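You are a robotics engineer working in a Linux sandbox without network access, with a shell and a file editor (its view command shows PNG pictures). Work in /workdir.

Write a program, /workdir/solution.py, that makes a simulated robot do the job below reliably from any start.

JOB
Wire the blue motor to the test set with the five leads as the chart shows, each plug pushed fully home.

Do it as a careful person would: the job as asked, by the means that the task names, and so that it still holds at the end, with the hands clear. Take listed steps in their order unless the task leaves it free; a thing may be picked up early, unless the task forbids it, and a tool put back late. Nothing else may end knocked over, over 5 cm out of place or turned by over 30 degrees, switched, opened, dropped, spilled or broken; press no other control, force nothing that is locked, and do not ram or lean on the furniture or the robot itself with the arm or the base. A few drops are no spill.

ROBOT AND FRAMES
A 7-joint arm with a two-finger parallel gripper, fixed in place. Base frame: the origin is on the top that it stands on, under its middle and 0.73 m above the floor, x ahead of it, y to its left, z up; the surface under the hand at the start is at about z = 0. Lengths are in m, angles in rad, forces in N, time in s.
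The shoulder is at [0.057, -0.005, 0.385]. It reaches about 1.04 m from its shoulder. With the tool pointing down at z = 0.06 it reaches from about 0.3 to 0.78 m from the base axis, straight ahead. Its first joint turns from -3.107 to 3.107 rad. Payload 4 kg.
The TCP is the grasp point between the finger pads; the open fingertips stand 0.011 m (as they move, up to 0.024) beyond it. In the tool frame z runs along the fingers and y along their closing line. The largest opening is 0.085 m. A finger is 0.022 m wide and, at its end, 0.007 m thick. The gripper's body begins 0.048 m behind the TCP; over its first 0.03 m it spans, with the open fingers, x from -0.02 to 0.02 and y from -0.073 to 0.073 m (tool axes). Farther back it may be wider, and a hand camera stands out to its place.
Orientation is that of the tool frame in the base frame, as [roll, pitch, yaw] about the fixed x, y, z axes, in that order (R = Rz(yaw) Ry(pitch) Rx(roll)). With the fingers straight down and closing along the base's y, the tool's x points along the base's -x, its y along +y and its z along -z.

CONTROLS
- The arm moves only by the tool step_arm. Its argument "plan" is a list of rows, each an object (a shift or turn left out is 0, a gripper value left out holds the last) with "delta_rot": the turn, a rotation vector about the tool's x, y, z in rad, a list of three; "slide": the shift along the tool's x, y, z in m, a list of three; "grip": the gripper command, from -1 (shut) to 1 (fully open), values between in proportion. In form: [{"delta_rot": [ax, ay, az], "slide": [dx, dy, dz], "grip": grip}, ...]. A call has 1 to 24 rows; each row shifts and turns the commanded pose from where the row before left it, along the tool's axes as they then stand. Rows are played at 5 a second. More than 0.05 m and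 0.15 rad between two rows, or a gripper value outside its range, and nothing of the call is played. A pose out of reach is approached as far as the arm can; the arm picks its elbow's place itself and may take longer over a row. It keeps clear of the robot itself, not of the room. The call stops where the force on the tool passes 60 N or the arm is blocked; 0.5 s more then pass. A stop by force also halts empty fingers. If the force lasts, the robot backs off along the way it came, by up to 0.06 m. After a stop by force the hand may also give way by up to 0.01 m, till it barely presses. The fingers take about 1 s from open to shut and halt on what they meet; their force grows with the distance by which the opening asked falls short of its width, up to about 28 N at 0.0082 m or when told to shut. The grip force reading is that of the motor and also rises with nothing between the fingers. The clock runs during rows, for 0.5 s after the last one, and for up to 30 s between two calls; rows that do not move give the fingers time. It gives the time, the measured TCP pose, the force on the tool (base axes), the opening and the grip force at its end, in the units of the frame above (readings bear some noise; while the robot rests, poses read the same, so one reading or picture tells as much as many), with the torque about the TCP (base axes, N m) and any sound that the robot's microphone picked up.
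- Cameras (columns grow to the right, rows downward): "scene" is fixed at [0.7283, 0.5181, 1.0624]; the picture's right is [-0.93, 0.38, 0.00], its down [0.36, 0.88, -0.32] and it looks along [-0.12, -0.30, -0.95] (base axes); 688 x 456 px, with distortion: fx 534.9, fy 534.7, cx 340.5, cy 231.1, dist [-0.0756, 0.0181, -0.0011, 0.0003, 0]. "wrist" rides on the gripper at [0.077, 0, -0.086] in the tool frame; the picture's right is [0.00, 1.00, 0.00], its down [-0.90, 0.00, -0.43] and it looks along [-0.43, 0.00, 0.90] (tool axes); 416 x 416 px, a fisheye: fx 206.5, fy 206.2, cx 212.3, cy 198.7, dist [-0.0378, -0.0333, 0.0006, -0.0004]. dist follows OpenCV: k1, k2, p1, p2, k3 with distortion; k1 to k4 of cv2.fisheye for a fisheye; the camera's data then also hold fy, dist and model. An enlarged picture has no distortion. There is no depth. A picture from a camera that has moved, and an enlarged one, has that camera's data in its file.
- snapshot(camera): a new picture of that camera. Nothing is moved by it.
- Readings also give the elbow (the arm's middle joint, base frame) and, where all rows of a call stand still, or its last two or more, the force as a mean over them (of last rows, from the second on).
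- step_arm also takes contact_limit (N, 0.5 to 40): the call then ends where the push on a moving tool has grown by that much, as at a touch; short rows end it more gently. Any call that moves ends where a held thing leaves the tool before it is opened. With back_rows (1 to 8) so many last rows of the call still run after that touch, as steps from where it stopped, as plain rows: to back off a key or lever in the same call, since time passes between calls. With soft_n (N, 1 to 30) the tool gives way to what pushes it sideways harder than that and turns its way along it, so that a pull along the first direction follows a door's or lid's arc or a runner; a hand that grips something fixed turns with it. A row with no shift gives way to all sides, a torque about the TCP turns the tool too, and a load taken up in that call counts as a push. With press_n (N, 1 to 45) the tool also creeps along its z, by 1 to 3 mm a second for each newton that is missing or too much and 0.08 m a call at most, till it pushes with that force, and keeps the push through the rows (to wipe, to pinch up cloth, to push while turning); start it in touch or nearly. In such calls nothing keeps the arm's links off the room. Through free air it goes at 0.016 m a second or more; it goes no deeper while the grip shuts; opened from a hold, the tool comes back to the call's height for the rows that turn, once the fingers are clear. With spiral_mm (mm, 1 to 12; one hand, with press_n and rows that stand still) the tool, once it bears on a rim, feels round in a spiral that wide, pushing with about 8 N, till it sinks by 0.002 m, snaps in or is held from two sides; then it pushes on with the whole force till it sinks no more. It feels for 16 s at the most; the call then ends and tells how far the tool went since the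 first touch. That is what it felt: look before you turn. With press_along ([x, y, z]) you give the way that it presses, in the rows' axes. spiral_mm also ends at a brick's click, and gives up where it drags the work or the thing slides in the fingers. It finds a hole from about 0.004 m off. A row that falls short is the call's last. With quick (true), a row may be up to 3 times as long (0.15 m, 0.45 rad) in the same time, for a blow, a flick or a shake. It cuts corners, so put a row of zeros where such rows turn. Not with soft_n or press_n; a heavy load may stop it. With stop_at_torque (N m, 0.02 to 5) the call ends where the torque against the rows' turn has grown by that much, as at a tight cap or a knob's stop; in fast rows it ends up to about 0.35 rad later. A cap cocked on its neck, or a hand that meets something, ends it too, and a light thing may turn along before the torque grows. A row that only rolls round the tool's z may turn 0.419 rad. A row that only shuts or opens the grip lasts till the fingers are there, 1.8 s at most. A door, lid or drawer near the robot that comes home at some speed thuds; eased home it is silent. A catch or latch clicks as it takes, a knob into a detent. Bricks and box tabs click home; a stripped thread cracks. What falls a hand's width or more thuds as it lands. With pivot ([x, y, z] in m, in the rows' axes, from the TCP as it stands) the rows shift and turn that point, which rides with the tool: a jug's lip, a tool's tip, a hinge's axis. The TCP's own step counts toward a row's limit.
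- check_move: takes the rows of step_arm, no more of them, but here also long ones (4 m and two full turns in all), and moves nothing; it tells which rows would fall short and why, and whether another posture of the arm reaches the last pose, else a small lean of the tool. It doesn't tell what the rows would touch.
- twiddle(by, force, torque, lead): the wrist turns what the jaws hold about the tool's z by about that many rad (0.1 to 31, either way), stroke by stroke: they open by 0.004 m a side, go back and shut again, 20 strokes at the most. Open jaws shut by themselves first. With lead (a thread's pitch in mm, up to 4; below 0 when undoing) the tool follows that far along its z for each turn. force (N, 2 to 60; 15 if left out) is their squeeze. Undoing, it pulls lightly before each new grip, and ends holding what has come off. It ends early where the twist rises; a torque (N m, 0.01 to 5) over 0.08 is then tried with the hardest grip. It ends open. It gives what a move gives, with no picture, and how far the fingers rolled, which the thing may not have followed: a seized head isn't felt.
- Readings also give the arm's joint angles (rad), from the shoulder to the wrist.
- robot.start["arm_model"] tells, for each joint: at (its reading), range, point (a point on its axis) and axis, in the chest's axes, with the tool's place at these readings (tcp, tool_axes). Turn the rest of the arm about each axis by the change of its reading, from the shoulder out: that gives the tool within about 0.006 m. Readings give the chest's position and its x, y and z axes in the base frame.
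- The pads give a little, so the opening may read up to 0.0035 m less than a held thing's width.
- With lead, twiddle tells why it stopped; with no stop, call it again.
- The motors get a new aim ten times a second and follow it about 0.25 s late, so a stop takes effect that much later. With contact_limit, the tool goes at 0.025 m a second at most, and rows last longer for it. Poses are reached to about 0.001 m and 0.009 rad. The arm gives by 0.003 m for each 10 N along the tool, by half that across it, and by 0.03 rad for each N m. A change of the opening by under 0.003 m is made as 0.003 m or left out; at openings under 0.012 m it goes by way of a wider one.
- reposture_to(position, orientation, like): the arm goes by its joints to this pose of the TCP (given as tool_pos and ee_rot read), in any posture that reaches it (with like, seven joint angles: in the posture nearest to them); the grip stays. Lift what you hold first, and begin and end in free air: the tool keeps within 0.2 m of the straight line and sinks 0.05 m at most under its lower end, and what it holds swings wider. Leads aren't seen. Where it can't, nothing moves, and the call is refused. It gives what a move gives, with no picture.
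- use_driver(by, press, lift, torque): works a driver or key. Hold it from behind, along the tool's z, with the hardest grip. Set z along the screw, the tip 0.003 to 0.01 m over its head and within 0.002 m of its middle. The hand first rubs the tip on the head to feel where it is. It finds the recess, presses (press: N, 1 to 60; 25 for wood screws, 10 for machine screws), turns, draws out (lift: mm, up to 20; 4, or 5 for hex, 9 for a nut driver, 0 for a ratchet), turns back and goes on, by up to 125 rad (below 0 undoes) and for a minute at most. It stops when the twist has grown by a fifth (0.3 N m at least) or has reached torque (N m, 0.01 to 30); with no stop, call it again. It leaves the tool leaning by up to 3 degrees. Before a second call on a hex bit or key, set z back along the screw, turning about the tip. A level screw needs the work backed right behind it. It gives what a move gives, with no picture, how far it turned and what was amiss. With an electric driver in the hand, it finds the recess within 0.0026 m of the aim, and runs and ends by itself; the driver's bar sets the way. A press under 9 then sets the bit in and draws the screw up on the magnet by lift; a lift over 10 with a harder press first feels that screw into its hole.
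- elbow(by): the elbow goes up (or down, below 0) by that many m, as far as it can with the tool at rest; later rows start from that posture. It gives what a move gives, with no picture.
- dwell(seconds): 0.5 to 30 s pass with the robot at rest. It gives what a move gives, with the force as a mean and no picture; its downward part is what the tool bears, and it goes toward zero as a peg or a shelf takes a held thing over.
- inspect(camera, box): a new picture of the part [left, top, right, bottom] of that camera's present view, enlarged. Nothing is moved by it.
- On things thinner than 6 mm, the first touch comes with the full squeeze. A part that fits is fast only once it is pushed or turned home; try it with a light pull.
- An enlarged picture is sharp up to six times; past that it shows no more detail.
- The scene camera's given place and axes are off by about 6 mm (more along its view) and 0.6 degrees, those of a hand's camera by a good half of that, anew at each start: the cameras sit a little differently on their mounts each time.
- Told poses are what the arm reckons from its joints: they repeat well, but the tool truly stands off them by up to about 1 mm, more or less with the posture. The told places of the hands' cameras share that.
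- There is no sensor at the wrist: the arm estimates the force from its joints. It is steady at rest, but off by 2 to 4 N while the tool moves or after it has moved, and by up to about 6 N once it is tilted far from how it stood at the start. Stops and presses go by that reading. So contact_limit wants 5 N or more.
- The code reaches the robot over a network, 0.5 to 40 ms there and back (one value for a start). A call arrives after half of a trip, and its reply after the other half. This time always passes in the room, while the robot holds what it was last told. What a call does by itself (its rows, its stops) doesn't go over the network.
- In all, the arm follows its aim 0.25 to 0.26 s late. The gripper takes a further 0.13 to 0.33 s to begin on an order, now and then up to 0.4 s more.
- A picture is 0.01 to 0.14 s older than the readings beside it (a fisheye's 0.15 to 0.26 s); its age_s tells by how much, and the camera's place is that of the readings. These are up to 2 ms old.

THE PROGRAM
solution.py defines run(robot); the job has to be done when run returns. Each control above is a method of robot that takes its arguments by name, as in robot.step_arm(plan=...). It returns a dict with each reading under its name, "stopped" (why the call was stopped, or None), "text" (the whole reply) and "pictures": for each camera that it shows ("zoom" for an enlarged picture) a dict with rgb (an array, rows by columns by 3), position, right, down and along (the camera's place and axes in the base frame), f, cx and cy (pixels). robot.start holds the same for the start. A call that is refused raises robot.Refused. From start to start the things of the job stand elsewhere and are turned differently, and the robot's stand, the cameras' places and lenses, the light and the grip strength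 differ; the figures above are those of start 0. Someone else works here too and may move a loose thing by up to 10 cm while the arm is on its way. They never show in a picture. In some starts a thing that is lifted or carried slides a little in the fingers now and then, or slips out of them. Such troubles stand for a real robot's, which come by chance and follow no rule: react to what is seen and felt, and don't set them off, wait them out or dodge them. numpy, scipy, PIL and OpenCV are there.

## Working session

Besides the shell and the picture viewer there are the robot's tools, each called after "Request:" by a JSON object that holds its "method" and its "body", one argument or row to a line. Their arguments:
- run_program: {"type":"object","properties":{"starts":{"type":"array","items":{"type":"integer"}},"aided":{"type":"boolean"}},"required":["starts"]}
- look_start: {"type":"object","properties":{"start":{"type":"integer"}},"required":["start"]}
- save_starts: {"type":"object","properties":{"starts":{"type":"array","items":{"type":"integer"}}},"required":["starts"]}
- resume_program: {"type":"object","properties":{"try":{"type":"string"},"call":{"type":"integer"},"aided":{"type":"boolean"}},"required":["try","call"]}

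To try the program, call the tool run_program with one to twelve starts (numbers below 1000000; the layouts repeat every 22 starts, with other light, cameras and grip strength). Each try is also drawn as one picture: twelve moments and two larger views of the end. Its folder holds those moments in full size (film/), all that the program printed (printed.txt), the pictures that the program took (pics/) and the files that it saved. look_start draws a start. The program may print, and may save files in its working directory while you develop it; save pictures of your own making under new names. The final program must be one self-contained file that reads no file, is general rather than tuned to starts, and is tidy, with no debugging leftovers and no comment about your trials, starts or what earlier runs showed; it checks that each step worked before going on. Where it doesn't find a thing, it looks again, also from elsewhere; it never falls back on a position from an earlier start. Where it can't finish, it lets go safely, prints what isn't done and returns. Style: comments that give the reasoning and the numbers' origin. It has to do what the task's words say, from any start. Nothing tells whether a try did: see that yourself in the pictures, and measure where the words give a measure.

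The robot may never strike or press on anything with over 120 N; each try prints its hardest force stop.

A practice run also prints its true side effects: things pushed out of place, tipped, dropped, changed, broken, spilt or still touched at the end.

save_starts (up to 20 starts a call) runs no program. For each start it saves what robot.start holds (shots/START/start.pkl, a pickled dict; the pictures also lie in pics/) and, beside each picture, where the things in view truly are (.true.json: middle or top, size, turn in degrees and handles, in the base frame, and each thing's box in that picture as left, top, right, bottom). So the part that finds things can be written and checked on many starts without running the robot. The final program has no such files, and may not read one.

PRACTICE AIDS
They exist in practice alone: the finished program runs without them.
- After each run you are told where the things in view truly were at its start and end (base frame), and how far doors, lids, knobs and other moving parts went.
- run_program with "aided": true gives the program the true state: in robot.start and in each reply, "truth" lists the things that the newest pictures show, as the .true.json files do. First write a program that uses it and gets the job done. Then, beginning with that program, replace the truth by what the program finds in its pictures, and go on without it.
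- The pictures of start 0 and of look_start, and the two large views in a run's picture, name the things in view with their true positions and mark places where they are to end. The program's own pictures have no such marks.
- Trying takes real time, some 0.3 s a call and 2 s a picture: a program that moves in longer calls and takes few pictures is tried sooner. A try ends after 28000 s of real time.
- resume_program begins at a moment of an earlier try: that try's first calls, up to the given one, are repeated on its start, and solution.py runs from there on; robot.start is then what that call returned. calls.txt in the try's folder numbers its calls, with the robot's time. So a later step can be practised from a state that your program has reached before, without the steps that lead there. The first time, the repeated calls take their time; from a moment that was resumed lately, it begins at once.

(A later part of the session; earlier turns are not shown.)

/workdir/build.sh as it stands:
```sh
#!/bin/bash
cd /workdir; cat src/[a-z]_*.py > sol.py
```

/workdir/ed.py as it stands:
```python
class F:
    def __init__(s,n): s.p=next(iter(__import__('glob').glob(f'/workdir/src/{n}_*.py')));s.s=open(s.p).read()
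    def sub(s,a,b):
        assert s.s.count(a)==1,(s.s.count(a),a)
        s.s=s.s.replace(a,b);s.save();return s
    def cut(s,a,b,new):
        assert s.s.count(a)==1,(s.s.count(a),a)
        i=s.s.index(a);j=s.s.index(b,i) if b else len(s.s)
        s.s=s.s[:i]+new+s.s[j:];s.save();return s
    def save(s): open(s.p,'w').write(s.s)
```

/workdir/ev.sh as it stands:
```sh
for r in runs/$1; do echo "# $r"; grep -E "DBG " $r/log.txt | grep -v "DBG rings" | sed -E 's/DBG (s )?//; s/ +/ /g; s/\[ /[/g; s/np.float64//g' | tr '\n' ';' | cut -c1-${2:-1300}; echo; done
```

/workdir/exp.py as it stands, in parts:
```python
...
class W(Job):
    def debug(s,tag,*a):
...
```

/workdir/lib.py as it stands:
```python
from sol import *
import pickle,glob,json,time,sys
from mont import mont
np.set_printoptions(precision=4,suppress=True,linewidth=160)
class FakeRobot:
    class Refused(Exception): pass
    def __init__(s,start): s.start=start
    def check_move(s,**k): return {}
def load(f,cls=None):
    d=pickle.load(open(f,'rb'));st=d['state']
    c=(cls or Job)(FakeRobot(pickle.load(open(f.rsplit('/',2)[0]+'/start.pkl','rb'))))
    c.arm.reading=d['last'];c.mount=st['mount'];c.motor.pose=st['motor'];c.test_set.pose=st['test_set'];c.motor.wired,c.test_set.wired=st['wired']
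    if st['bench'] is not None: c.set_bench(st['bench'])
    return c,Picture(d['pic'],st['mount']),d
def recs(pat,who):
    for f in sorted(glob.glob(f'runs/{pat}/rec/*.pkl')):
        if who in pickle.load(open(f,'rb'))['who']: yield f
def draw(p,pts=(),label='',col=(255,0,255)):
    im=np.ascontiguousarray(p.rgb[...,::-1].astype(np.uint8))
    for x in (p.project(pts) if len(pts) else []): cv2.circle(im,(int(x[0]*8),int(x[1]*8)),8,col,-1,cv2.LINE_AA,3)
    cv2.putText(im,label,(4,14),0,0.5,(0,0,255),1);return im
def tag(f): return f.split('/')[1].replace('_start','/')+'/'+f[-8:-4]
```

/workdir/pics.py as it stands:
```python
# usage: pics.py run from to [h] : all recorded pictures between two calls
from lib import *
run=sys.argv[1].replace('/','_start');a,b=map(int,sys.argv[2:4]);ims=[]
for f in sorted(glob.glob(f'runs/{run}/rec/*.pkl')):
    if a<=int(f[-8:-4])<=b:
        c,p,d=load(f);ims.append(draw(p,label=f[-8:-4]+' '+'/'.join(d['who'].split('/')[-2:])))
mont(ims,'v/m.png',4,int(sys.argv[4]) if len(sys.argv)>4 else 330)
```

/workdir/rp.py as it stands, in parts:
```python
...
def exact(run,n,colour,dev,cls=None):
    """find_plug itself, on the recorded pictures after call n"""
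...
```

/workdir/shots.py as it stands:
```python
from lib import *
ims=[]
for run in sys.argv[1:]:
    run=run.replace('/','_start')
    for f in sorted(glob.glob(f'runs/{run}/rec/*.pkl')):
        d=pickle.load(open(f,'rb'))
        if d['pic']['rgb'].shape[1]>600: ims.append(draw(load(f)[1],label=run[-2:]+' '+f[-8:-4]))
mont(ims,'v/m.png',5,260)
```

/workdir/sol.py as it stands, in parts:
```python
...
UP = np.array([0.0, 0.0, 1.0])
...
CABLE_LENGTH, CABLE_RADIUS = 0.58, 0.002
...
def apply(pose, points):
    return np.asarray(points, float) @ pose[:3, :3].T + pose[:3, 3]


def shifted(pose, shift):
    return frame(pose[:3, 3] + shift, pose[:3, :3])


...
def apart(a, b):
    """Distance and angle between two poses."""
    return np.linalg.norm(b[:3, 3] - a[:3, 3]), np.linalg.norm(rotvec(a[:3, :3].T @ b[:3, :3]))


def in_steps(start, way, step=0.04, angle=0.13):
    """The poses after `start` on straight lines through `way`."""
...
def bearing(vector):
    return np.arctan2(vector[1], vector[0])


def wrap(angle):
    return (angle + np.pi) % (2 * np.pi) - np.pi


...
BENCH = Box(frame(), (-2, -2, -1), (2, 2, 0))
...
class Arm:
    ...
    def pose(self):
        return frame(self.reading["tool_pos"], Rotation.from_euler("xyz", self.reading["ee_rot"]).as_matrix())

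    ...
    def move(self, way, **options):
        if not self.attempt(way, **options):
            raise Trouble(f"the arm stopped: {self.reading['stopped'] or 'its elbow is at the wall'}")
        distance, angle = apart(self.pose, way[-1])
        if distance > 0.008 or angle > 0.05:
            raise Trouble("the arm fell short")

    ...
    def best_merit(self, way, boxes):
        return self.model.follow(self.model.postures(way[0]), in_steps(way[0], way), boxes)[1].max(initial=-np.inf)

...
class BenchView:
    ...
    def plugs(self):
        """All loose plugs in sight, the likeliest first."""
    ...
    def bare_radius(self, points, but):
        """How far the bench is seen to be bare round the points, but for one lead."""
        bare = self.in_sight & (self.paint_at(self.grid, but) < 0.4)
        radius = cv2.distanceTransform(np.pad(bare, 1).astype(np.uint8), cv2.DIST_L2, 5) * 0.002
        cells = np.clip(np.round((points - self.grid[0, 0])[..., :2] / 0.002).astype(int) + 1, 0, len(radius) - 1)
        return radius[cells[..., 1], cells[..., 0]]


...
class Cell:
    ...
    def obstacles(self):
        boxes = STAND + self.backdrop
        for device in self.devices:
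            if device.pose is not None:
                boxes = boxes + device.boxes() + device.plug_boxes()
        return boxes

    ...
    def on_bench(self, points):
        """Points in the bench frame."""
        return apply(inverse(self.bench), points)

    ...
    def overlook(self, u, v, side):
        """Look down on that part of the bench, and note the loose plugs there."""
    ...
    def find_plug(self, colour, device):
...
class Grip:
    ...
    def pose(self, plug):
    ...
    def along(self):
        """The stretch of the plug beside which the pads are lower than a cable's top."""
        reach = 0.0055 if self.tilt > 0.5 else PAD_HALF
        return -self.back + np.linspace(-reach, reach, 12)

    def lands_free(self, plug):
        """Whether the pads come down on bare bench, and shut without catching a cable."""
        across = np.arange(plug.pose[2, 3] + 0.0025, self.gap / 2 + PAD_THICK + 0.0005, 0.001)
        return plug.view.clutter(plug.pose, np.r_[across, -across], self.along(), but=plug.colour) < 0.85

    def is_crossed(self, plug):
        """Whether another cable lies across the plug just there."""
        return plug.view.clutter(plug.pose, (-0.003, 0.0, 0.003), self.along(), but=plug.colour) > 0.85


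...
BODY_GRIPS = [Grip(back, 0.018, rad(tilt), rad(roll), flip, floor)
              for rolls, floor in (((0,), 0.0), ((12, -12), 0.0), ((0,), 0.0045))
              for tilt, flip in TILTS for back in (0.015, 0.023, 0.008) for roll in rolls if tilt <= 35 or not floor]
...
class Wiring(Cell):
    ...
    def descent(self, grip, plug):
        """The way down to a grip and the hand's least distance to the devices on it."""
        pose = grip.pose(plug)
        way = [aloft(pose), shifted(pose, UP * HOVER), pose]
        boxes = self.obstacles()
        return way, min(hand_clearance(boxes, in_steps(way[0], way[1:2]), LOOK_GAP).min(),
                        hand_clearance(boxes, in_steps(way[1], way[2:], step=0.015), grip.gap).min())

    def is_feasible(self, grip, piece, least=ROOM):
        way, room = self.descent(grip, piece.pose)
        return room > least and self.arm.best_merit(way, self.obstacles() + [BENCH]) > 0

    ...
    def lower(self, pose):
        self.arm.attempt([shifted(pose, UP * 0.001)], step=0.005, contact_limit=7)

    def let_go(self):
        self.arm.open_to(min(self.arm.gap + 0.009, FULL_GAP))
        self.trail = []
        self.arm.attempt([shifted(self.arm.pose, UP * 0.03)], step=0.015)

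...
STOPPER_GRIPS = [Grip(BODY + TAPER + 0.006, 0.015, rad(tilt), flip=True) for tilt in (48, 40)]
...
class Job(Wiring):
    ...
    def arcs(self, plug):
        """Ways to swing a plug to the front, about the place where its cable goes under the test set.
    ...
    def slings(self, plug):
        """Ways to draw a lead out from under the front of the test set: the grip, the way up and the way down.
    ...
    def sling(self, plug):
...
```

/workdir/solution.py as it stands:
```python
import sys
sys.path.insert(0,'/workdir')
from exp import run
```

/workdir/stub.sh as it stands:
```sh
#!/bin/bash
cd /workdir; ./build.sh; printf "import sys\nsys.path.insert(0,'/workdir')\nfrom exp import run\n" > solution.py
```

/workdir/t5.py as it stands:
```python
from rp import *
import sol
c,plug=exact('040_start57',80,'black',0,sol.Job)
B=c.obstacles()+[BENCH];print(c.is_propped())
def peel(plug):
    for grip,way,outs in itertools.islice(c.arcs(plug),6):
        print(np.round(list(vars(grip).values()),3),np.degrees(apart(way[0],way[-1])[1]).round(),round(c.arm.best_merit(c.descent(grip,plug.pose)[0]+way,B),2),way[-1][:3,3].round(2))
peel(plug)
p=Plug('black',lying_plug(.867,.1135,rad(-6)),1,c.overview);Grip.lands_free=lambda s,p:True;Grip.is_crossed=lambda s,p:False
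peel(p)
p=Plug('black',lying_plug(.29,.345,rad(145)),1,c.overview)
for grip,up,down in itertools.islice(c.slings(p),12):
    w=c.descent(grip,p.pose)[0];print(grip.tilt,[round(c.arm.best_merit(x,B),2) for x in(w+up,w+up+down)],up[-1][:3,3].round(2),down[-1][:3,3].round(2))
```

View /workdir/v/m.png

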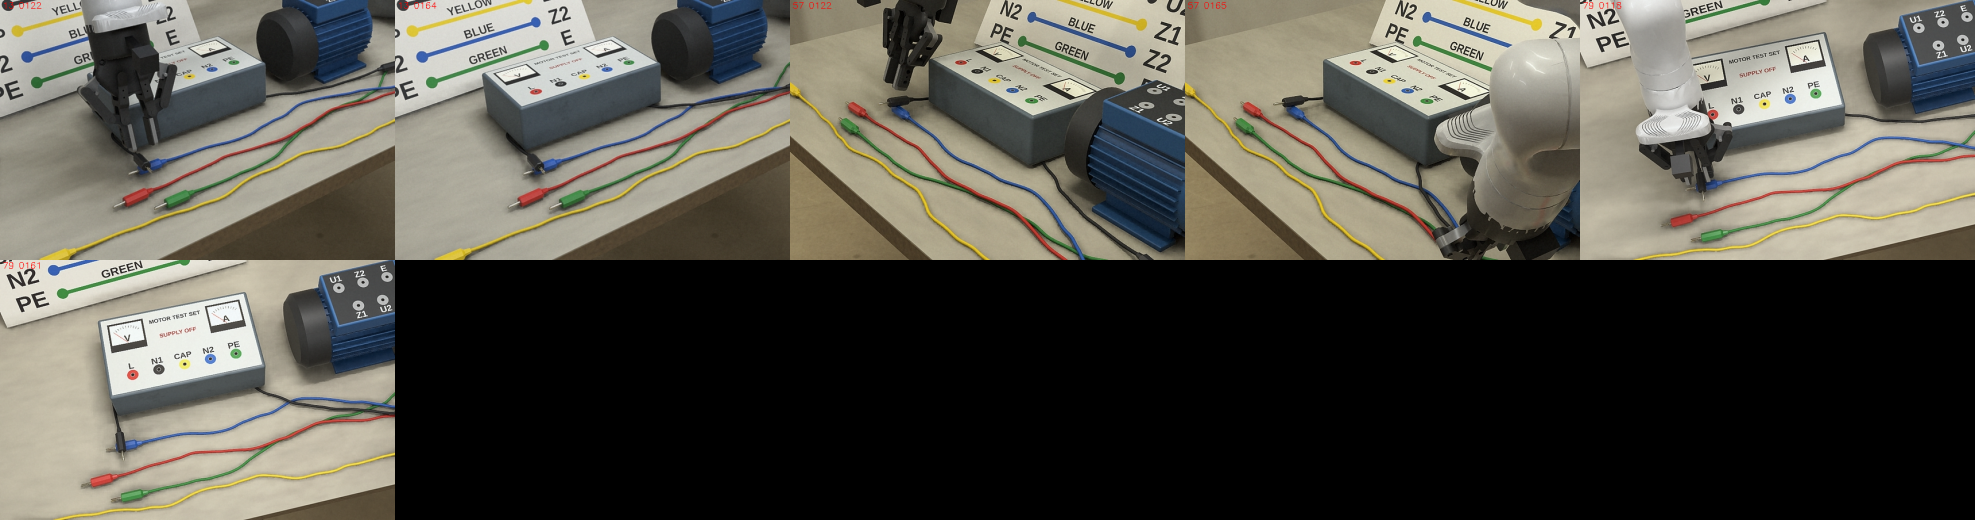

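```bash
cd /workdir && for s in 13 57; do grep -A22 "DBG sling" runs/044_start$s/log.txt | grep -E "step|TROUBLE" | tail -7 | cut -c1-175 | sed -E 's/ q \[[^]]*\]//'; done; grep -n "def bare_radius" -A16 src/c_plugs.py; python pics.py 044/57 165 190 300
```

```text
DBG TROUBLE the arm fell short
196 step t 247.5 p [0.4221, 0.2878, 0.191] F [0.5, 3.2, -0.5] gap 0.0029 rk/trouble_in/recover/attempt/play 
197 step t 252.8 p [0.3415, 0.3018, 0.1043] F [-0.2, 2.3, -1.3] gap 0.0029 rk/trouble_in/recover/attempt/play 
198 step t 256.5 p [0.3012, 0.3087, 0.0431] F [0.3, 1.7, -1.0] gap 0.0029 rk/trouble_in/recover/attempt/play 
199 step t 257.9 p [0.299, 0.3035, 0.0283] F [-0.8, 2.0, 0.8] gap 0.0029 uble_in/recover/lower/attempt/play 
200 step t 258.9 p [0.2989, 0.3035, 0.0283] F [-1.0, 2.0, 0.7] gap 0.0122 ble_in/recover/let_go/open_to/play 
201 step t 259.9 p [0.2989, 0.3033, 0.0588] F [1.1, 1.5, -0.1] gap 0.0122 ble_in/recover/let_go/attempt/play 
192 step t 242.2 p [0.3371, 0.2986, 0.0924] F [-0.7, -1.8, -0.7] gap 0.0 prop/sling/carry/move/attempt/play ['stopped in row 5: the hel
DBG TROUBLE the arm stopped: stopped in row 5: the held thing left the tool; the commanded pose is now the measured one
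193 step t 243.7 p [0.3369, 0.2983, 0.2762] F [-0.3, 0.0, -1.4] gap 0.0 ouble_in/recover/rise/attempt/play 
198 step t 253.1 p [0.2651, 0.1558, 0.3397] F [1.7, -0.1, -1.2] gap 0.0 own/go_to/travel/move/attempt/play 
199 step t 253.8 p [0.2654, 0.1556, 0.3398] F [1.1, 0.0, -0.8] gap 0.0 /look_down/go_to/move/attempt/play 
203 step t 256.9 p [0.4449, 0.1448, 0.2999] F [-0.4, -0.2, -0.5] gap 0.0 own/go_to/travel/move/attempt/play 
204 step t 258.8 p [0.5529, 0.1386, 0.2774] F [-1.5, 0.5, 1.4] gap 0.0 own/go_to/travel/move/attempt/play 
251:    def bare_radius(self, points, but):
252-        """How far the bench is seen to be bare round the points, but for one lead."""
253-        bare = self.in_sight & (self.paint_at(self.grid, but) < 0.4)
254-        radius = cv2.distanceTransform(np.pad(bare, 1).astype(np.uint8), cv2.DIST_L2, 5) * 0.002
255-        cells = np.clip(np.round((points - self.grid[0, 0])[..., :2] / 0.002).astype(int) + 1, 0, len(radius) - 1)
256-        return radius[cells[..., 1], cells[..., 0]]
```

View /workdir/v/m.png

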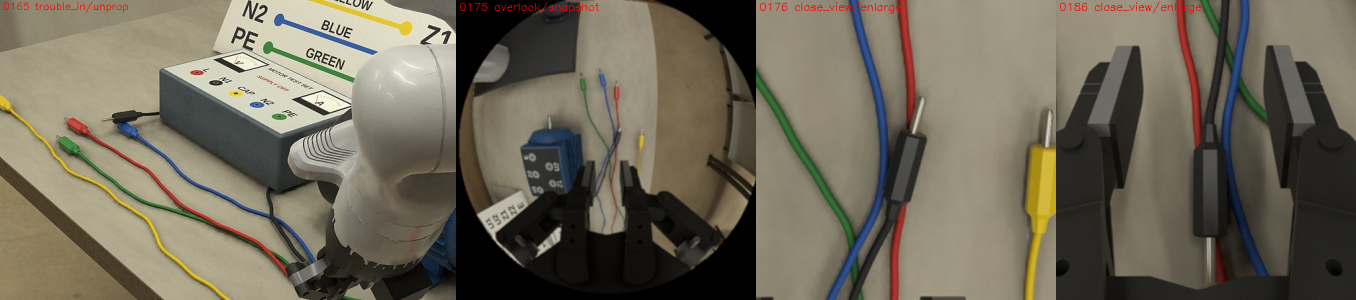

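```bash
cd /workdir && python - <<'E'
from ed import F
f=F('f')
f.cut("        parts = np.linspace(0, 1, 6)\n","        for grip in BODY_GRIPS:",'''        # It goes 0.06 m past the corner, and high enough to pass over other plugs.
        swings = np.linspace(0, wrap(bearing(base[:3, 1]) + np.sign(u) * 0.06 / radius - first), 7)
        outs = np.c_[np.cos(first + swings), np.sin(first + swings), 0 * swings]
        points = root + outs * radius + UP * (plug.middle[2] + 0.012)
''')
f.sub("for share in (1.0, 0.6, 0.3):","for share in (0.8, 0.5, 0.2):")
f.sub('''        """Work a cable round under the test set's corner, till it comes out at the front."""''','''        """Take a plug and work its cable round the test set's corner, to the front.  Returns its pose in the hand."""''')
f.cut("        # The plug is laid down as far round","    def slings(",'''        return held

    def swing_back(self, colour, held):
        """Go back along the arc to where the cable behind the plug comes down on bare bench."""
        arc = in_steps(self.trail[-1], self.trail[-2:0:-1], step=0.004)
        stretches = np.array([apply(pose @ held, STOPPER_GRIPS[0].along()[:, None] * UP) for pose in arc])
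        is_inland = self.on_bench(stretches)[..., 1].max(1) < -0.075
        best = (is_inland * self.overview.bare_radius(stretches, colour).min(1)).argmax()
        self.debug("back", (is_inland * self.overview.bare_radius(stretches, colour).min(1)).max().round(3), stretches[best, 0].round(3))
        self.arm.move(arc[best % 5:best + 1:5], step=0.025)

''')
f.sub('''            self.peel(self.find_plug(colour, device))
''','''            held = self.peel(self.find_plug(colour, device))
            if device is self.motor:
                self.swing_back(colour, held)
            self.lower(shifted(self.arm.pose, -UP * 0.014))
            self.let_go()
''')
f.sub("for length in (0.27, CABLE_LENGTH)]","for length in (0.17, CABLE_LENGTH)]")
E
./stub.sh; sed -i 's/^p=Plug(.black.,lying_plug(.29.*$/raise SystemExit/' t5.py; python t5.py
```

```text
True
[0.015 0.018 0.611 0.209 1.    0.   ] 73.0 -inf [0.56 0.43 0.04]
[0.015 0.018 0.611 0.209 1.    0.   ] 46.0 -inf [0.56 0.44 0.04]
[0.015 0.018 0.611 0.209 1.    0.   ] 18.0 0.95 [0.55 0.44 0.04]
[0.008 0.018 0.611 0.    1.    0.004] 73.0 -inf [0.55 0.44 0.04]
[0.008 0.018 0.611 0.    1.    0.004] 46.0 0.45 [0.55 0.44 0.04]
[0.008 0.018 0.611 0.    1.    0.004] 18.0 0.45 [0.54 0.43 0.04]
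[0.008 0.018 0.349 0.    0.    0.   ] 102.0 0.41 [0.68 0.25 0.04]
[0.015 0.018 0.349 0.209 0.    0.   ] 102.0 0.32 [0.68 0.24 0.04]
[0.008 0.018 0.349 0.209 0.    0.   ] 102.0 -inf [0.68 0.25 0.04]
[0.015 0.018 0.349 0.    0.    0.004] 102.0 0.45 [0.68 0.24 0.04]
[0.008 0.018 0.349 0.    0.    0.004] 102.0 0.24 [0.68 0.25 0.04]
```

Request:
{"method": "run_program", "body": {
  "starts": [13,57,79],
  "aided": true
}}

```text
start 13: the program ran to its end; ended at 338 s after 262 calls; force stops 0; side effects: none; picture: runs/045_start13/film.png
truly, at the start (base frame, m): red test lead middle [0.47, 0.303, 0.003]; red plug middle [0.779, 0.307, 0.006], turned -80.0 degrees; red plug middle [0.16, 0.306, 0.006], turned 84.0 degrees; black test lead middle [0.55, 0.184, 0.002]; black plug middle [0.852, 0.115, 0.006], turned -104.0 degrees; black plug middle [0.248, 0.25, 0.011], turned -62.0 degrees; yellow test lead middle [0.593, 0.362, 0.002]; yellow plug middle [0.902, 0.351, 0.006], turned 61.0 degrees; yellow plug middle [0.283, 0.372, 0.006], turned 49.0 degrees; blue test lead middle [0.428, 0.27, 0.003]; blue plug middle [0.733, 0.26, 0.006], turned 102.0 degrees; blue plug middle [0.127, 0.27, 0.006], turned 94.0 degrees; green test lead middle [0.435, 0.295, 0.002]; green plug middle [0.738, 0.341, 0.006], turned 64.0 degrees; green plug middle [0.137, 0.221, 0.006], turned 69.0 degrees; blue motor middle [0.326, 0.154, 0.069], turned -179.0 degrees
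truly, at the end (base frame, m): red test lead middle [0.47, 0.303, 0.003]; red plug middle [0.779, 0.307, 0.006], turned -80.0 degrees; red plug middle [0.16, 0.306, 0.006], turned 83.0 degrees; black test lead middle [0.545, 0.207, 0.004]; black plug middle [0.697, 0.259, 0.012], turned 29.0 degrees; black plug middle [0.255, 0.252, 0.011], turned -116.0 degrees; yellow test lead middle [0.593, 0.362, 0.002]; yellow plug middle [0.902, 0.351, 0.006], turned 61.0 degrees; yellow plug middle [0.283, 0.372, 0.006], turned 47.0 degrees; blue test lead middle [0.433, 0.27, 0.003]; blue plug middle [0.741, 0.265, 0.007], turned 12.0 degrees; blue plug middle [0.126, 0.27, 0.006], turned 67.0 degrees; green test lead middle [0.434, 0.295, 0.002]; green plug middle [0.738, 0.341, 0.006], turned 59.0 degrees; green plug middle [0.136, 0.221, 0.006], turned 91.0 degrees; blue motor middle [0.326, 0.154, 0.069], turned -179.0 degrees

start 57: the program ran to its end; ended at 345 s after 260 calls; force stops 0; side effects: none; picture: runs/045_start57/film.png
truly, at the start (base frame, m): red test lead middle [0.47, 0.303, 0.003]; red plug middle [0.779, 0.307, 0.006], turned -80.0 degrees; red plug middle [0.16, 0.306, 0.006], turned 84.0 degrees; black test lead middle [0.55, 0.184, 0.002]; black plug middle [0.248, 0.25, 0.011], turned -62.0 degrees; yellow test lead middle [0.593, 0.362, 0.002]; yellow plug middle [0.902, 0.351, 0.006], turned 61.0 degrees; yellow plug middle [0.283, 0.372, 0.006], turned 49.0 degrees; blue test lead middle [0.428, 0.27, 0.003]; blue plug middle [0.733, 0.26, 0.006], turned 102.0 degrees; blue plug middle [0.127, 0.27, 0.006], turned 94.0 degrees; green test lead middle [0.435, 0.295, 0.002]; green plug middle [0.738, 0.341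, 0.006], turned 64.0 degrees; green plug middle [0.137, 0.221, 0.006], turned 69.0 degrees; blue motor middle [0.326, 0.154, 0.069], turned -179.0 degrees; motor test set middle [0.613, 0.139, 0.038], turned 179.0 degrees
truly, at the end (base frame, m): red test lead middle [0.47, 0.304, 0.003]; red plug middle [0.779, 0.307, 0.006], turned 88.0 degrees; red plug middle [0.16, 0.306, 0.006], turned -78.0 degrees; black test lead middle [0.547, 0.202, 0.003]; black plug middle [0.705, 0.25, 0.014], turned 35.0 degrees; black plug middle [0.258, 0.261, 0.011], turned 69.0 degrees; yellow test lead middle [0.593, 0.362, 0.002]; yellow plug middle [0.902, 0.351, 0.006], turned 61.0 degrees; yellow plug middle [0.283, 0.372, 0.006], turned 49.0 degrees; blue test lead middle [0.428, 0.269, 0.003]; blue plug middle [0.735, 0.259, 0.006], turned -40.0 degrees; blue plug middle [0.125, 0.27, 0.006], turned 93.0 degrees; green test lead middle [0.435, 0.295, 0.002]; green plug middle [0.738, 0.341, 0.006], turned 81.0 degrees; green plug middle [0.138, 0.22, 0.006], turned 50.0 degrees; blue motor middle [0.326, 0.154, 0.069], turned -179.0 degrees

start 79: the program ran to its end; ended at 342 s after 259 calls; force stops 0; side effects: none; picture: runs/045_start79/film.png
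truly, at the start (base frame, m): red test lead middle [0.47, 0.303, 0.003]; red plug middle [0.779, 0.307, 0.006], turned -80.0 degrees; red plug middle [0.16, 0.306, 0.006], turned 84.0 degrees; black test lead middle [0.55, 0.184, 0.002]; black plug middle [0.852, 0.115, 0.006], turned -104.0 degrees; black plug middle [0.248, 0.25, 0.011], turned -62.0 degrees; yellow test lead middle [0.593, 0.362, 0.002]; yellow plug middle [0.902, 0.351, 0.006], turned 61.0 degrees; yellow plug middle [0.283, 0.372, 0.006], turned 49.0 degrees; blue test lead middle [0.428, 0.27, 0.003]; blue plug middle [0.733, 0.26, 0.006], turned 102.0 degrees; blue plug middle [0.127, 0.27, 0.006], turned 94.0 degrees; green test lead middle [0.435, 0.295, 0.002]; green plug middle [0.738, 0.341, 0.006], turned 64.0 degrees; green plug middle [0.137, 0.221, 0.006], turned 69.0 degrees; blue motor middle [0.326, 0.154, 0.069], turned -179.0 degrees
truly, at the end (base frame, m): red test lead middle [0.47, 0.303, 0.003]; red plug middle [0.779, 0.307, 0.006], turned -81.0 degrees; red plug middle [0.16, 0.306, 0.006], turned 82.0 degrees; black test lead middle [0.538, 0.204, 0.003]; black plug middle [0.699, 0.264, 0.012], turned -67.0 degrees; black plug middle [0.246, 0.254, 0.01], turned 106.0 degrees; yellow test lead middle [0.593, 0.362, 0.002]; yellow plug middle [0.902, 0.351, 0.006], turned 61.0 degrees; yellow plug middle [0.283, 0.372, 0.006], turned 49.0 degrees; blue test lead middle [0.438, 0.266, 0.003]; blue plug middle [0.747, 0.254, 0.007], turned 2.0 degrees; blue plug middle [0.129, 0.273, 0.006], turned -64.0 degrees; green test lead middle [0.435, 0.295, 0.002]; green plug middle [0.739, 0.341, 0.006], turned 66.0 degrees; green plug middle [0.137, 0.221, 0.006], turned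 89.0 degrees; blue motor middle [0.326, 0.154, 0.069], turned -179.0 degrees
```

```bash
cd /workdir && ./ev.sh '045_*' | tr ';' '\n' | cut -c1-120 | awk 'NF' | grep -v "^prop" | awk '/^peeled/{n++; if(n%6) next} {print}' | head -80; python shots.py 045/13 045/57 045/79
```

```text
# runs/045_start13
peel [0.008, 0.018, 0.349, 0.0, 0.0, 0.0] 103.0
peeled [80 131 22] [9 -2 -4] 0.0131
peel [0.008, 0.018, 0.611, 0.0, 1.0, 0.004] 45.0
peeled [-103 372 18] [-1 -2 0] 0.0128
back 0.014 [0.286 0.246 0.018]
TROUBLE the black lead can't be drawn out
===== height [0.6089 0.1439 0.0725]
===== END 0 t 337.8 real 235
# runs/045_start57
peel [0.008, 0.018, 0.349, 0.0, 0.0, 0.0] 103.0
peeled [82 124 20] [13 -6 -2] 0.0132
peel [0.008, 0.018, 0.611, 0.0, 1.0, 0.004] 46.0
peeled [-81 332 18] [-3 -4 -2] 0.0132
back 0.036 [0.294 0.253 0.019]
TROUBLE the black lead can't be drawn out
===== height [0.6123 0.139 0.0721]
===== END 0 t 345.4 real 244
# runs/045_start79
peel [0.008, 0.018, 0.349, 0.0, 0.0, 0.0] 103.0
peeled [78 127 20] [10 -2 -4] 0.0128
peel [0.015, 0.018, 0.611, 0.0, 1.0, 0.004] 45.0
peeled [-75 337 19] [2 -4 0] 0.0128
back 0.012 [0.283 0.246 0.018]
TROUBLE the black lead can't be drawn out
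===== height [0.6073 0.1454 0.0731]
===== END 0 t 342.3 real 232
```

View /workdir/v/m.png

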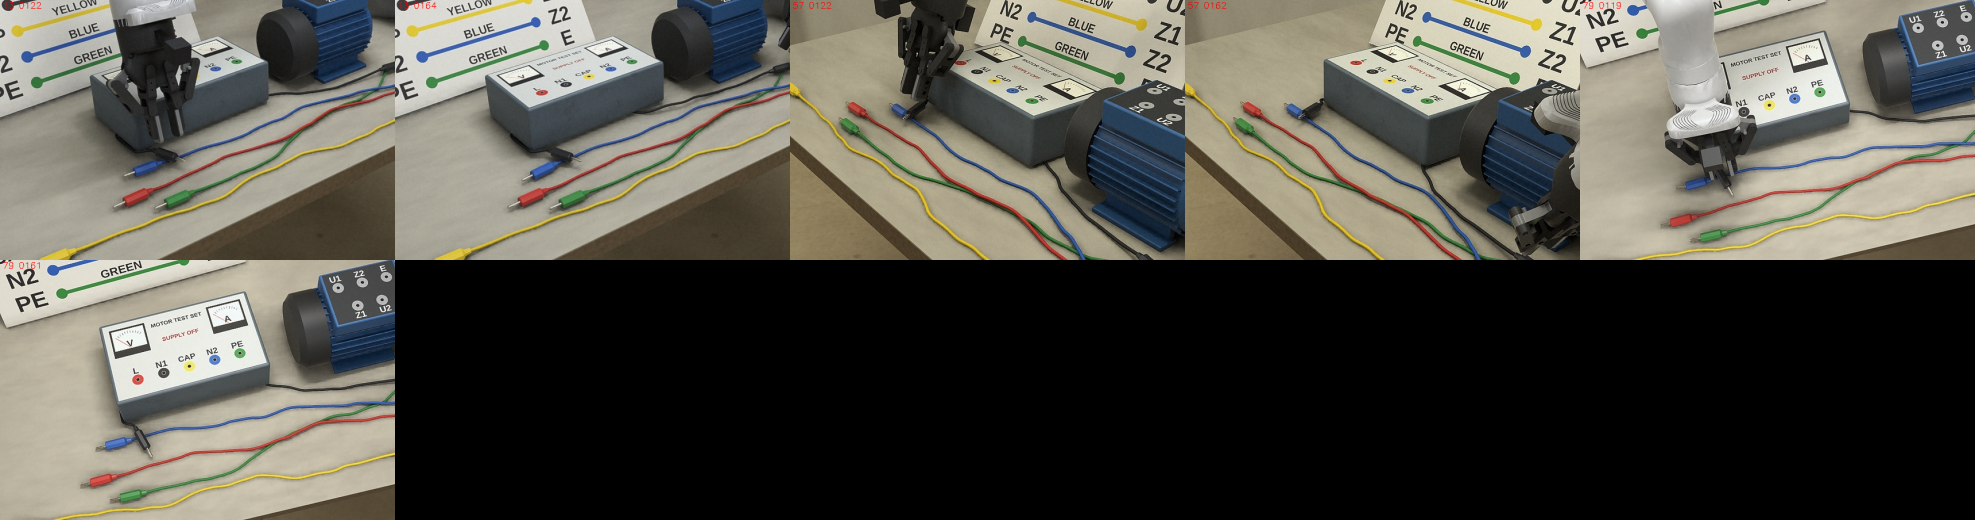

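```bash
cd /workdir && python - <<'E'
from ed import F
f=F('f')
f.cut("        is_inland = self.on_bench(stretches)","        self.arm.move(arc[",'''        v = self.on_bench(stretches[:, 0])[:, 1]
        # The place has to be well on the bench, and leave the hand room before the motor.
        bare = self.overview.bare_radius(stretches, colour).min(1) * (v < -0.075) * (v > -0.16)
        best = bare.argmax()
        self.debug("back", bare.max().round(3), stretches[best, 0].round(3), v[best].round(3))
''')
f.sub("    def peel(self, plug):","    def peel(self, plug, force):")
f.sub("press_n=11,","press_n=force,")
f.sub("            # Drawn sideways the cable gives bit by bit, under less than the 16 N that turn the test set.\n","")
f.cut("        for device in (self.test_set, self.motor):\n            held = self.peel","        self.sling(",'''        # Drawn sideways a cable gives bit by bit, under less than the 12 N or so that turn the test set.
        self.peel(self.find_plug(colour, self.test_set), 7)
        self.lay_down()
        plug = self.find_plug(colour, self.motor)
        self.overlook(self.on_bench(self.motor.pose[:3, 3])[0], -0.13, -np.pi / 2)
        self.swing_back(colour, self.peel(plug, 11))
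        self.lay_down()
        self.debug("shot")
''')
f.sub("    def swing_back(",'''    def lay_down(self):
        self.lower(shifted(self.arm.pose, -UP * 0.014))
        self.let_go()

    def swing_back(''')
E
./stub.sh
```

```text
(no output)
```

Request:
{"method": "run_program", "body": {
  "starts": [13,57,79],
  "aided": true
}}

```text
start 13: the program ran to its end; ended at 271 s after 220 calls; force stops 0; side effects: none; picture: runs/046_start13/film.png
truly, at the start (base frame, m): red test lead middle [0.47, 0.303, 0.003]; red plug middle [0.779, 0.307, 0.006], turned -80.0 degrees; red plug middle [0.16, 0.306, 0.006], turned 84.0 degrees; black test lead middle [0.55, 0.184, 0.002]; black plug middle [0.852, 0.115, 0.006], turned -104.0 degrees; black plug middle [0.248, 0.25, 0.011], turned -62.0 degrees; yellow test lead middle [0.593, 0.362, 0.002]; yellow plug middle [0.902, 0.351, 0.006], turned 61.0 degrees; yellow plug middle [0.283, 0.372, 0.006], turned 49.0 degrees; blue test lead middle [0.428, 0.27, 0.003]; blue plug middle [0.733, 0.26, 0.006], turned 102.0 degrees; blue plug middle [0.127, 0.27, 0.006], turned 94.0 degrees; green test lead middle [0.435, 0.295, 0.002]; green plug middle [0.738, 0.341, 0.006], turned 64.0 degrees; green plug middle [0.137, 0.221, 0.006], turned 69.0 degrees; blue motor middle [0.326, 0.154, 0.069], turned -179.0 degrees
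truly, at the end (base frame, m): red test lead middle [0.47, 0.303, 0.003]; red plug middle [0.779, 0.307, 0.006], turned -82.0 degrees; red plug middle [0.16, 0.306, 0.006], turned 85.0 degrees; black test lead middle [0.537, 0.198, 0.004]; black plug middle [0.694, 0.256, 0.013], turned -7.0 degrees; black plug middle [0.246, 0.251, 0.01], turned 115.0 degrees; yellow test lead middle [0.593, 0.362, 0.002]; yellow plug middle [0.902, 0.351, 0.006], turned 61.0 degrees; yellow plug middle [0.283, 0.372, 0.006], turned 49.0 degrees; blue test lead middle [0.428, 0.269, 0.003]; blue plug middle [0.734, 0.261, 0.006], turned 5.0 degrees; blue plug middle [0.125, 0.27, 0.006], turned 95.0 degrees; green test lead middle [0.435, 0.295, 0.002]; green plug middle [0.738, 0.341, 0.006], turned 65.0 degrees; green plug middle [0.137, 0.221, 0.006], turned 83.0 degrees; blue motor middle [0.326, 0.154, 0.069], turned -179.0 degrees

start 57: the program ran to its end; ended at 273 s after 218 calls; force stops 0; side effects: none; picture: runs/046_start57/film.png
truly, at the start (base frame, m): red test lead middle [0.47, 0.303, 0.003]; red plug middle [0.779, 0.307, 0.006], turned -80.0 degrees; red plug middle [0.16, 0.306, 0.006], turned 84.0 degrees; black test lead middle [0.55, 0.184, 0.002]; black plug middle [0.248, 0.25, 0.011], turned -62.0 degrees; yellow test lead middle [0.593, 0.362, 0.002]; yellow plug middle [0.902, 0.351, 0.006], turned 61.0 degrees; yellow plug middle [0.283, 0.372, 0.006], turned 49.0 degrees; blue test lead middle [0.428, 0.27, 0.003]; blue plug middle [0.733, 0.26, 0.006], turned 102.0 degrees; blue plug middle [0.127, 0.27, 0.006], turned 94.0 degrees; green test lead middle [0.435, 0.295, 0.002]; green plug middle [0.738, 0.341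, 0.006], turned 64.0 degrees; green plug middle [0.137, 0.221, 0.006], turned 69.0 degrees; blue motor middle [0.326, 0.154, 0.069], turned -179.0 degrees; motor test set middle [0.613, 0.139, 0.038], turned 179.0 degrees
truly, at the end (base frame, m): red test lead middle [0.47, 0.303, 0.003]; red plug middle [0.779, 0.307, 0.006], turned -80.0 degrees; red plug middle [0.16, 0.306, 0.006], turned 84.0 degrees; black test lead middle [0.537, 0.198, 0.004]; black plug middle [0.701, 0.257, 0.013], turned -22.0 degrees; black plug middle [0.246, 0.251, 0.01], turned 116.0 degrees; yellow test lead middle [0.593, 0.362, 0.002]; yellow plug middle [0.902, 0.351, 0.006], turned 61.0 degrees; yellow plug middle [0.283, 0.372, 0.006], turned 49.0 degrees; blue test lead middle [0.432, 0.269, 0.003]; blue plug middle [0.74, 0.254, 0.006], turned 31.0 degrees; blue plug middle [0.126, 0.27, 0.006], turned 82.0 degrees; green test lead middle [0.435, 0.295, 0.002]; green plug middle [0.738, 0.341, 0.006], turned 73.0 degrees; green plug middle [0.137, 0.221, 0.006], turned 93.0 degrees; blue motor middle [0.326, 0.154, 0.069], turned -179.0 degrees

start 79: the program ran to its end; ended at 436 s after 315 calls; force stops 0; side effects: none; picture: runs/046_start79/film.png
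truly, at the start (base frame, m): red test lead middle [0.47, 0.303, 0.003]; red plug middle [0.779, 0.307, 0.006], turned -80.0 degrees; red plug middle [0.16, 0.306, 0.006], turned 84.0 degrees; black test lead middle [0.55, 0.184, 0.002]; black plug middle [0.852, 0.115, 0.006], turned -104.0 degrees; black plug middle [0.248, 0.25, 0.011], turned -62.0 degrees; yellow test lead middle [0.593, 0.362, 0.002]; yellow plug middle [0.902, 0.351, 0.006], turned 61.0 degrees; yellow plug middle [0.283, 0.372, 0.006], turned 49.0 degrees; blue test lead middle [0.428, 0.27, 0.003]; blue plug middle [0.733, 0.26, 0.006], turned 102.0 degrees; blue plug middle [0.127, 0.27, 0.006], turned 94.0 degrees; green test lead middle [0.435, 0.295, 0.002]; green plug middle [0.738, 0.341, 0.006], turned 64.0 degrees; green plug middle [0.137, 0.221, 0.006], turned 69.0 degrees; blue motor middle [0.326, 0.154, 0.069], turned -179.0 degrees
truly, at the end (base frame, m): red test lead middle [0.47, 0.303, 0.003]; red plug middle [0.779, 0.307, 0.006], turned -86.0 degrees; red plug middle [0.16, 0.306, 0.006], turned 83.0 degrees; black test lead middle [0.533, 0.325, 0.019]; black plug middle [0.705, 0.259, 0.007], turned 89.0 degrees; black plug middle [0.298, 0.345, 0.007], turned -114.0 degrees; yellow test lead middle [0.593, 0.363, 0.002]; yellow plug middle [0.902, 0.351, 0.006], turned 65.0 degrees; yellow plug middle [0.284, 0.377, 0.006], turned -57.0 degrees; blue test lead middle [0.431, 0.277, 0.003]; blue plug middle [0.732, 0.238, 0.006], turned 57.0 degrees; blue plug middle [0.126, 0.27, 0.006], turned 76.0 degrees; green test lead middle [0.435, 0.295, 0.002]; green plug middle [0.738, 0.341, 0.006], turned 70.0 degrees; green plug middle [0.137, 0.221, 0.006],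 turned 93.0 degrees; blue motor middle [0.326, 0.154, 0.069], turned -179.0 degrees
```

```bash
cd /workdir && ./ev.sh '046_*' | tr ';' '\n' | cut -c1-120 | awk 'NF' | grep -v "^prop" | awk '/^peeled/{n++; if(n%6) next} {print}' | head -80; python shots.py 046/13 046/57 046/79
```

```text
# runs/046_start13
peel [0.008, 0.018, 0.349, 0.0, 0.0, 0.0] 103.0
peeled [76 123 19] [12 1 -4] 0.0131
TROUBLE the black plug can't be swung to the front
===== height [0.6068 0.142 0.0729]
===== END 0 t 271.4 real 176
# runs/046_start57
peel [0.008, 0.018, 0.349, 0.0, 0.0, 0.0] 103.0
peeled [76 121 20] [9 0 -2] 0.0132
TROUBLE the black plug can't be swung to the front
===== height [0.607 0.1405 0.073 ]
===== END 0 t 273.4 real 173
# runs/046_start79
peel [0.008, 0.018, 0.349, 0.0, 0.0, 0.0] 103.0
peeled [87 119 25] [23 4 -5] 0.0132
peel [0.008, 0.018, 0.611, 0.0, 1.0, 0.004] 45.0
peeled [-80 341 19] [0 -4 -1] 0.0128
back 0.03 [0.336 0.334 0.018] -0.085
sling [0.046, 0.015, 0.838, 0.0, 1.0, 0.0] [0.42 0.35 0.56] [0.17 0.31 0.02]
slung 0.218 [0 -1 -2] 0.0024 
slung 0.257 [3 -2 -11] 0.0024 
slung 0.3 [4 -6 -15] 0.0024 
slung 0.339 [10 -9 -27] 0.0024 
slung 0.388 [12 -8 -26] 0.0024 
slung 0.43 [8 -6 -24] 0.0024 
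slung 0.463 [13 -7 -38] 0.0024 
TROUBLE the black lead is caught under the test set
===== height [0.5746 0.1701 0.0722]
===== END 0 t 436.1 real 391
```

View /workdir/v/m.png

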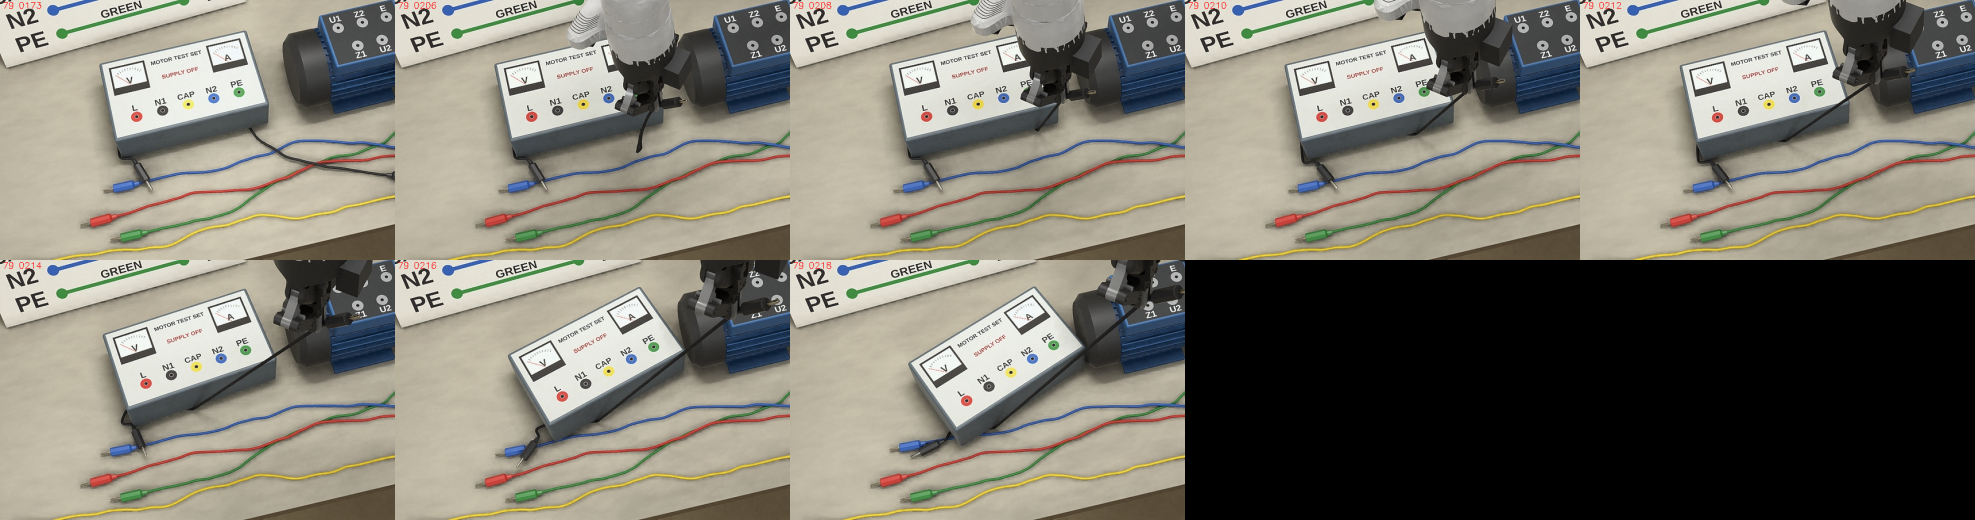

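```bash
cd /workdir && grep -B14 "can't be swung" runs/046_start13/log.txt | cut -c1-190 | sed -E 's/ F \[[^]]*\]//'; cat > t5.py <<'E'
from rp import *
import sol
for run in ('046_start13','046_start57','046_start79'):
    c,plug=exact(run,120,'black',0,sol.Job)
    B=c.obstacles()+[BENCH];print(run,plug.pose[:3,3].round(4),np.degrees(plug.yaw).round())
    for grip,way,outs in itertools.islice(c.arcs(plug),6):
        print(np.round(list(vars(grip).values()),3),np.degrees(apart(way[0],way[-1])[1]).round(),round(c.arm.best_merit(c.descent(grip,plug.pose)[0]+way,B),2),way[-1][:3,3].round(2))
    print([(round(g.back*1000),round(np.degrees(g.tilt)),round(np.degrees(g.roll)),int(g.flip),g.floor,int(g.lands_free(plug)),int(g.is_crossed(plug))) for g in BODY_GRIPS if c.is_feasible(g,plug,.002)])
E
python t5.py
```

```text
128 step t 156.4 p [0.2571, 0.2881, 0.281] gap 0.0221 q [0.3, 0.4, -0.8, 1.9, 0.2, 1.0, 2.0] /look_down/go_to/move/attempt/play 
129 dwel t 157.4 p [0.2571, 0.2882, 0.2808] gap 0.0221 q [0.3, 0.4, -0.8, 1.9, 0.2, 1.0, 2.0] plug/overlook/look_down/go_to/rest 
130 pic wrist f 206.5 le_in/unprop/find_plug/overlook/snapshot
131 pic zoom f 1156.0 find_plug/look_closer/close_view/enlarge
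132 repo t 161.4 p [0.2684, 0.2973, 0.2786] gap 0.0221 q [0.4, 0.5, -0.7, 1.8, 0.2, 1.0, 1.2] rlook/look_down/go_to/travel/swing ['like [0.0, -0.01, 0.0, 0.0, -0.0, -0.0,
133 repo t 164.3 p [0.2814, 0.3066, 0.2756] gap 0.0221 q [0.5, 0.5, -0.5, 1.8, 0.2, 1.1, 0.5] rlook/look_down/go_to/travel/swing ['like [0.01, -0.0, 0.01, -0.0, -0.0, -0.0
134 repo t 167.3 p [0.2931, 0.3159, 0.2746] gap 0.0221 q [0.6, 0.5, -0.4, 1.7, 0.2, 1.1, -0.3] rlook/look_down/go_to/travel/swing ['like [0.01, -0.0, 0.02, -0.0, -0.01, -0.
135 repo t 170.2 p [0.3044, 0.3264, 0.2753] gap 0.0221 q [0.7, 0.5, -0.3, 1.7, 0.2, 1.1, -1.1] rlook/look_down/go_to/travel/swing ['like [0.01, -0.0, 0.01, -0.0, -0.01, -0
136 repo t 173.2 p [0.3158, 0.3367, 0.2766] gap 0.0221 q [0.8, 0.5, -0.2, 1.6, 0.2, 1.2, -1.9] rlook/look_down/go_to/travel/swing ['like [0.02, -0.0, 0.03, -0.0, -0.02, 0.
137 repo t 176.1 p [0.3259, 0.3479, 0.2812] gap 0.0221 q [0.9, 0.5, -0.1, 1.6, 0.2, 1.2, -2.7] rlook/look_down/go_to/travel/swing ['like [0.02, -0.0, 0.03, -0.0, -0.01, 0
139 step t 176.8 p [0.3259, 0.3479, 0.2814] gap 0.0221 q [0.9, 0.5, -0.1, 1.6, 0.2, 1.2, -2.7] own/go_to/travel/move/attempt/play 
140 step t 177.5 p [0.3258, 0.3493, 0.2814] gap 0.0221 q [0.9, 0.5, -0.1, 1.6, 0.1, 1.2, -2.6] /look_down/go_to/move/attempt/play 
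141 dwel t 178.5 p [0.3258, 0.3494, 0.2815] gap 0.0221 q [0.9, 0.5, -0.1, 1.6, 0.1, 1.2, -2.6] prop/overlook/look_down/go_to/rest 
142 pic wrist f 206.5 work/trouble_in/unprop/overlook/snapshot
DBG TROUBLE the black plug can't be swung to the front
046_start13 [0.2357 0.2512 0.0065] 175.0
[(8, 35, 0, 1, 0.0, 0, 0), (15, 35, 12, 1, 0.0, 0, 0), (8, 35, 12, 1, 0.0, 0, 0)]
046_start57 [0.2363 0.2499 0.0065] 175.0
[(8, 35, 0, 1, 0.0, 0, 0), (15, 35, 12, 1, 0.0, 0, 0), (8, 35, 12, 1, 0.0, 0, 0)]
046_start79 [0.2364 0.2533 0.0065] 173.0
[0.008 0.018 0.611 0.    1.    0.004] 72.0 -inf [0.55 0.44 0.04]
[0.008 0.018 0.611 0.    1.    0.004] 45.0 0.35 [0.55 0.44 0.04]
[0.008 0.018 0.611 0.    1.    0.004] 18.0 0.35 [0.54 0.44 0.04]
[(8, 35, 0, 1, 0.0, 0, 0), (15, 35, 12, 1, 0.0, 0, 0), (8, 35, 12, 1, 0.0, 0, 0), (8, 35, 0, 1, 0.0045, 0, 0)]
```

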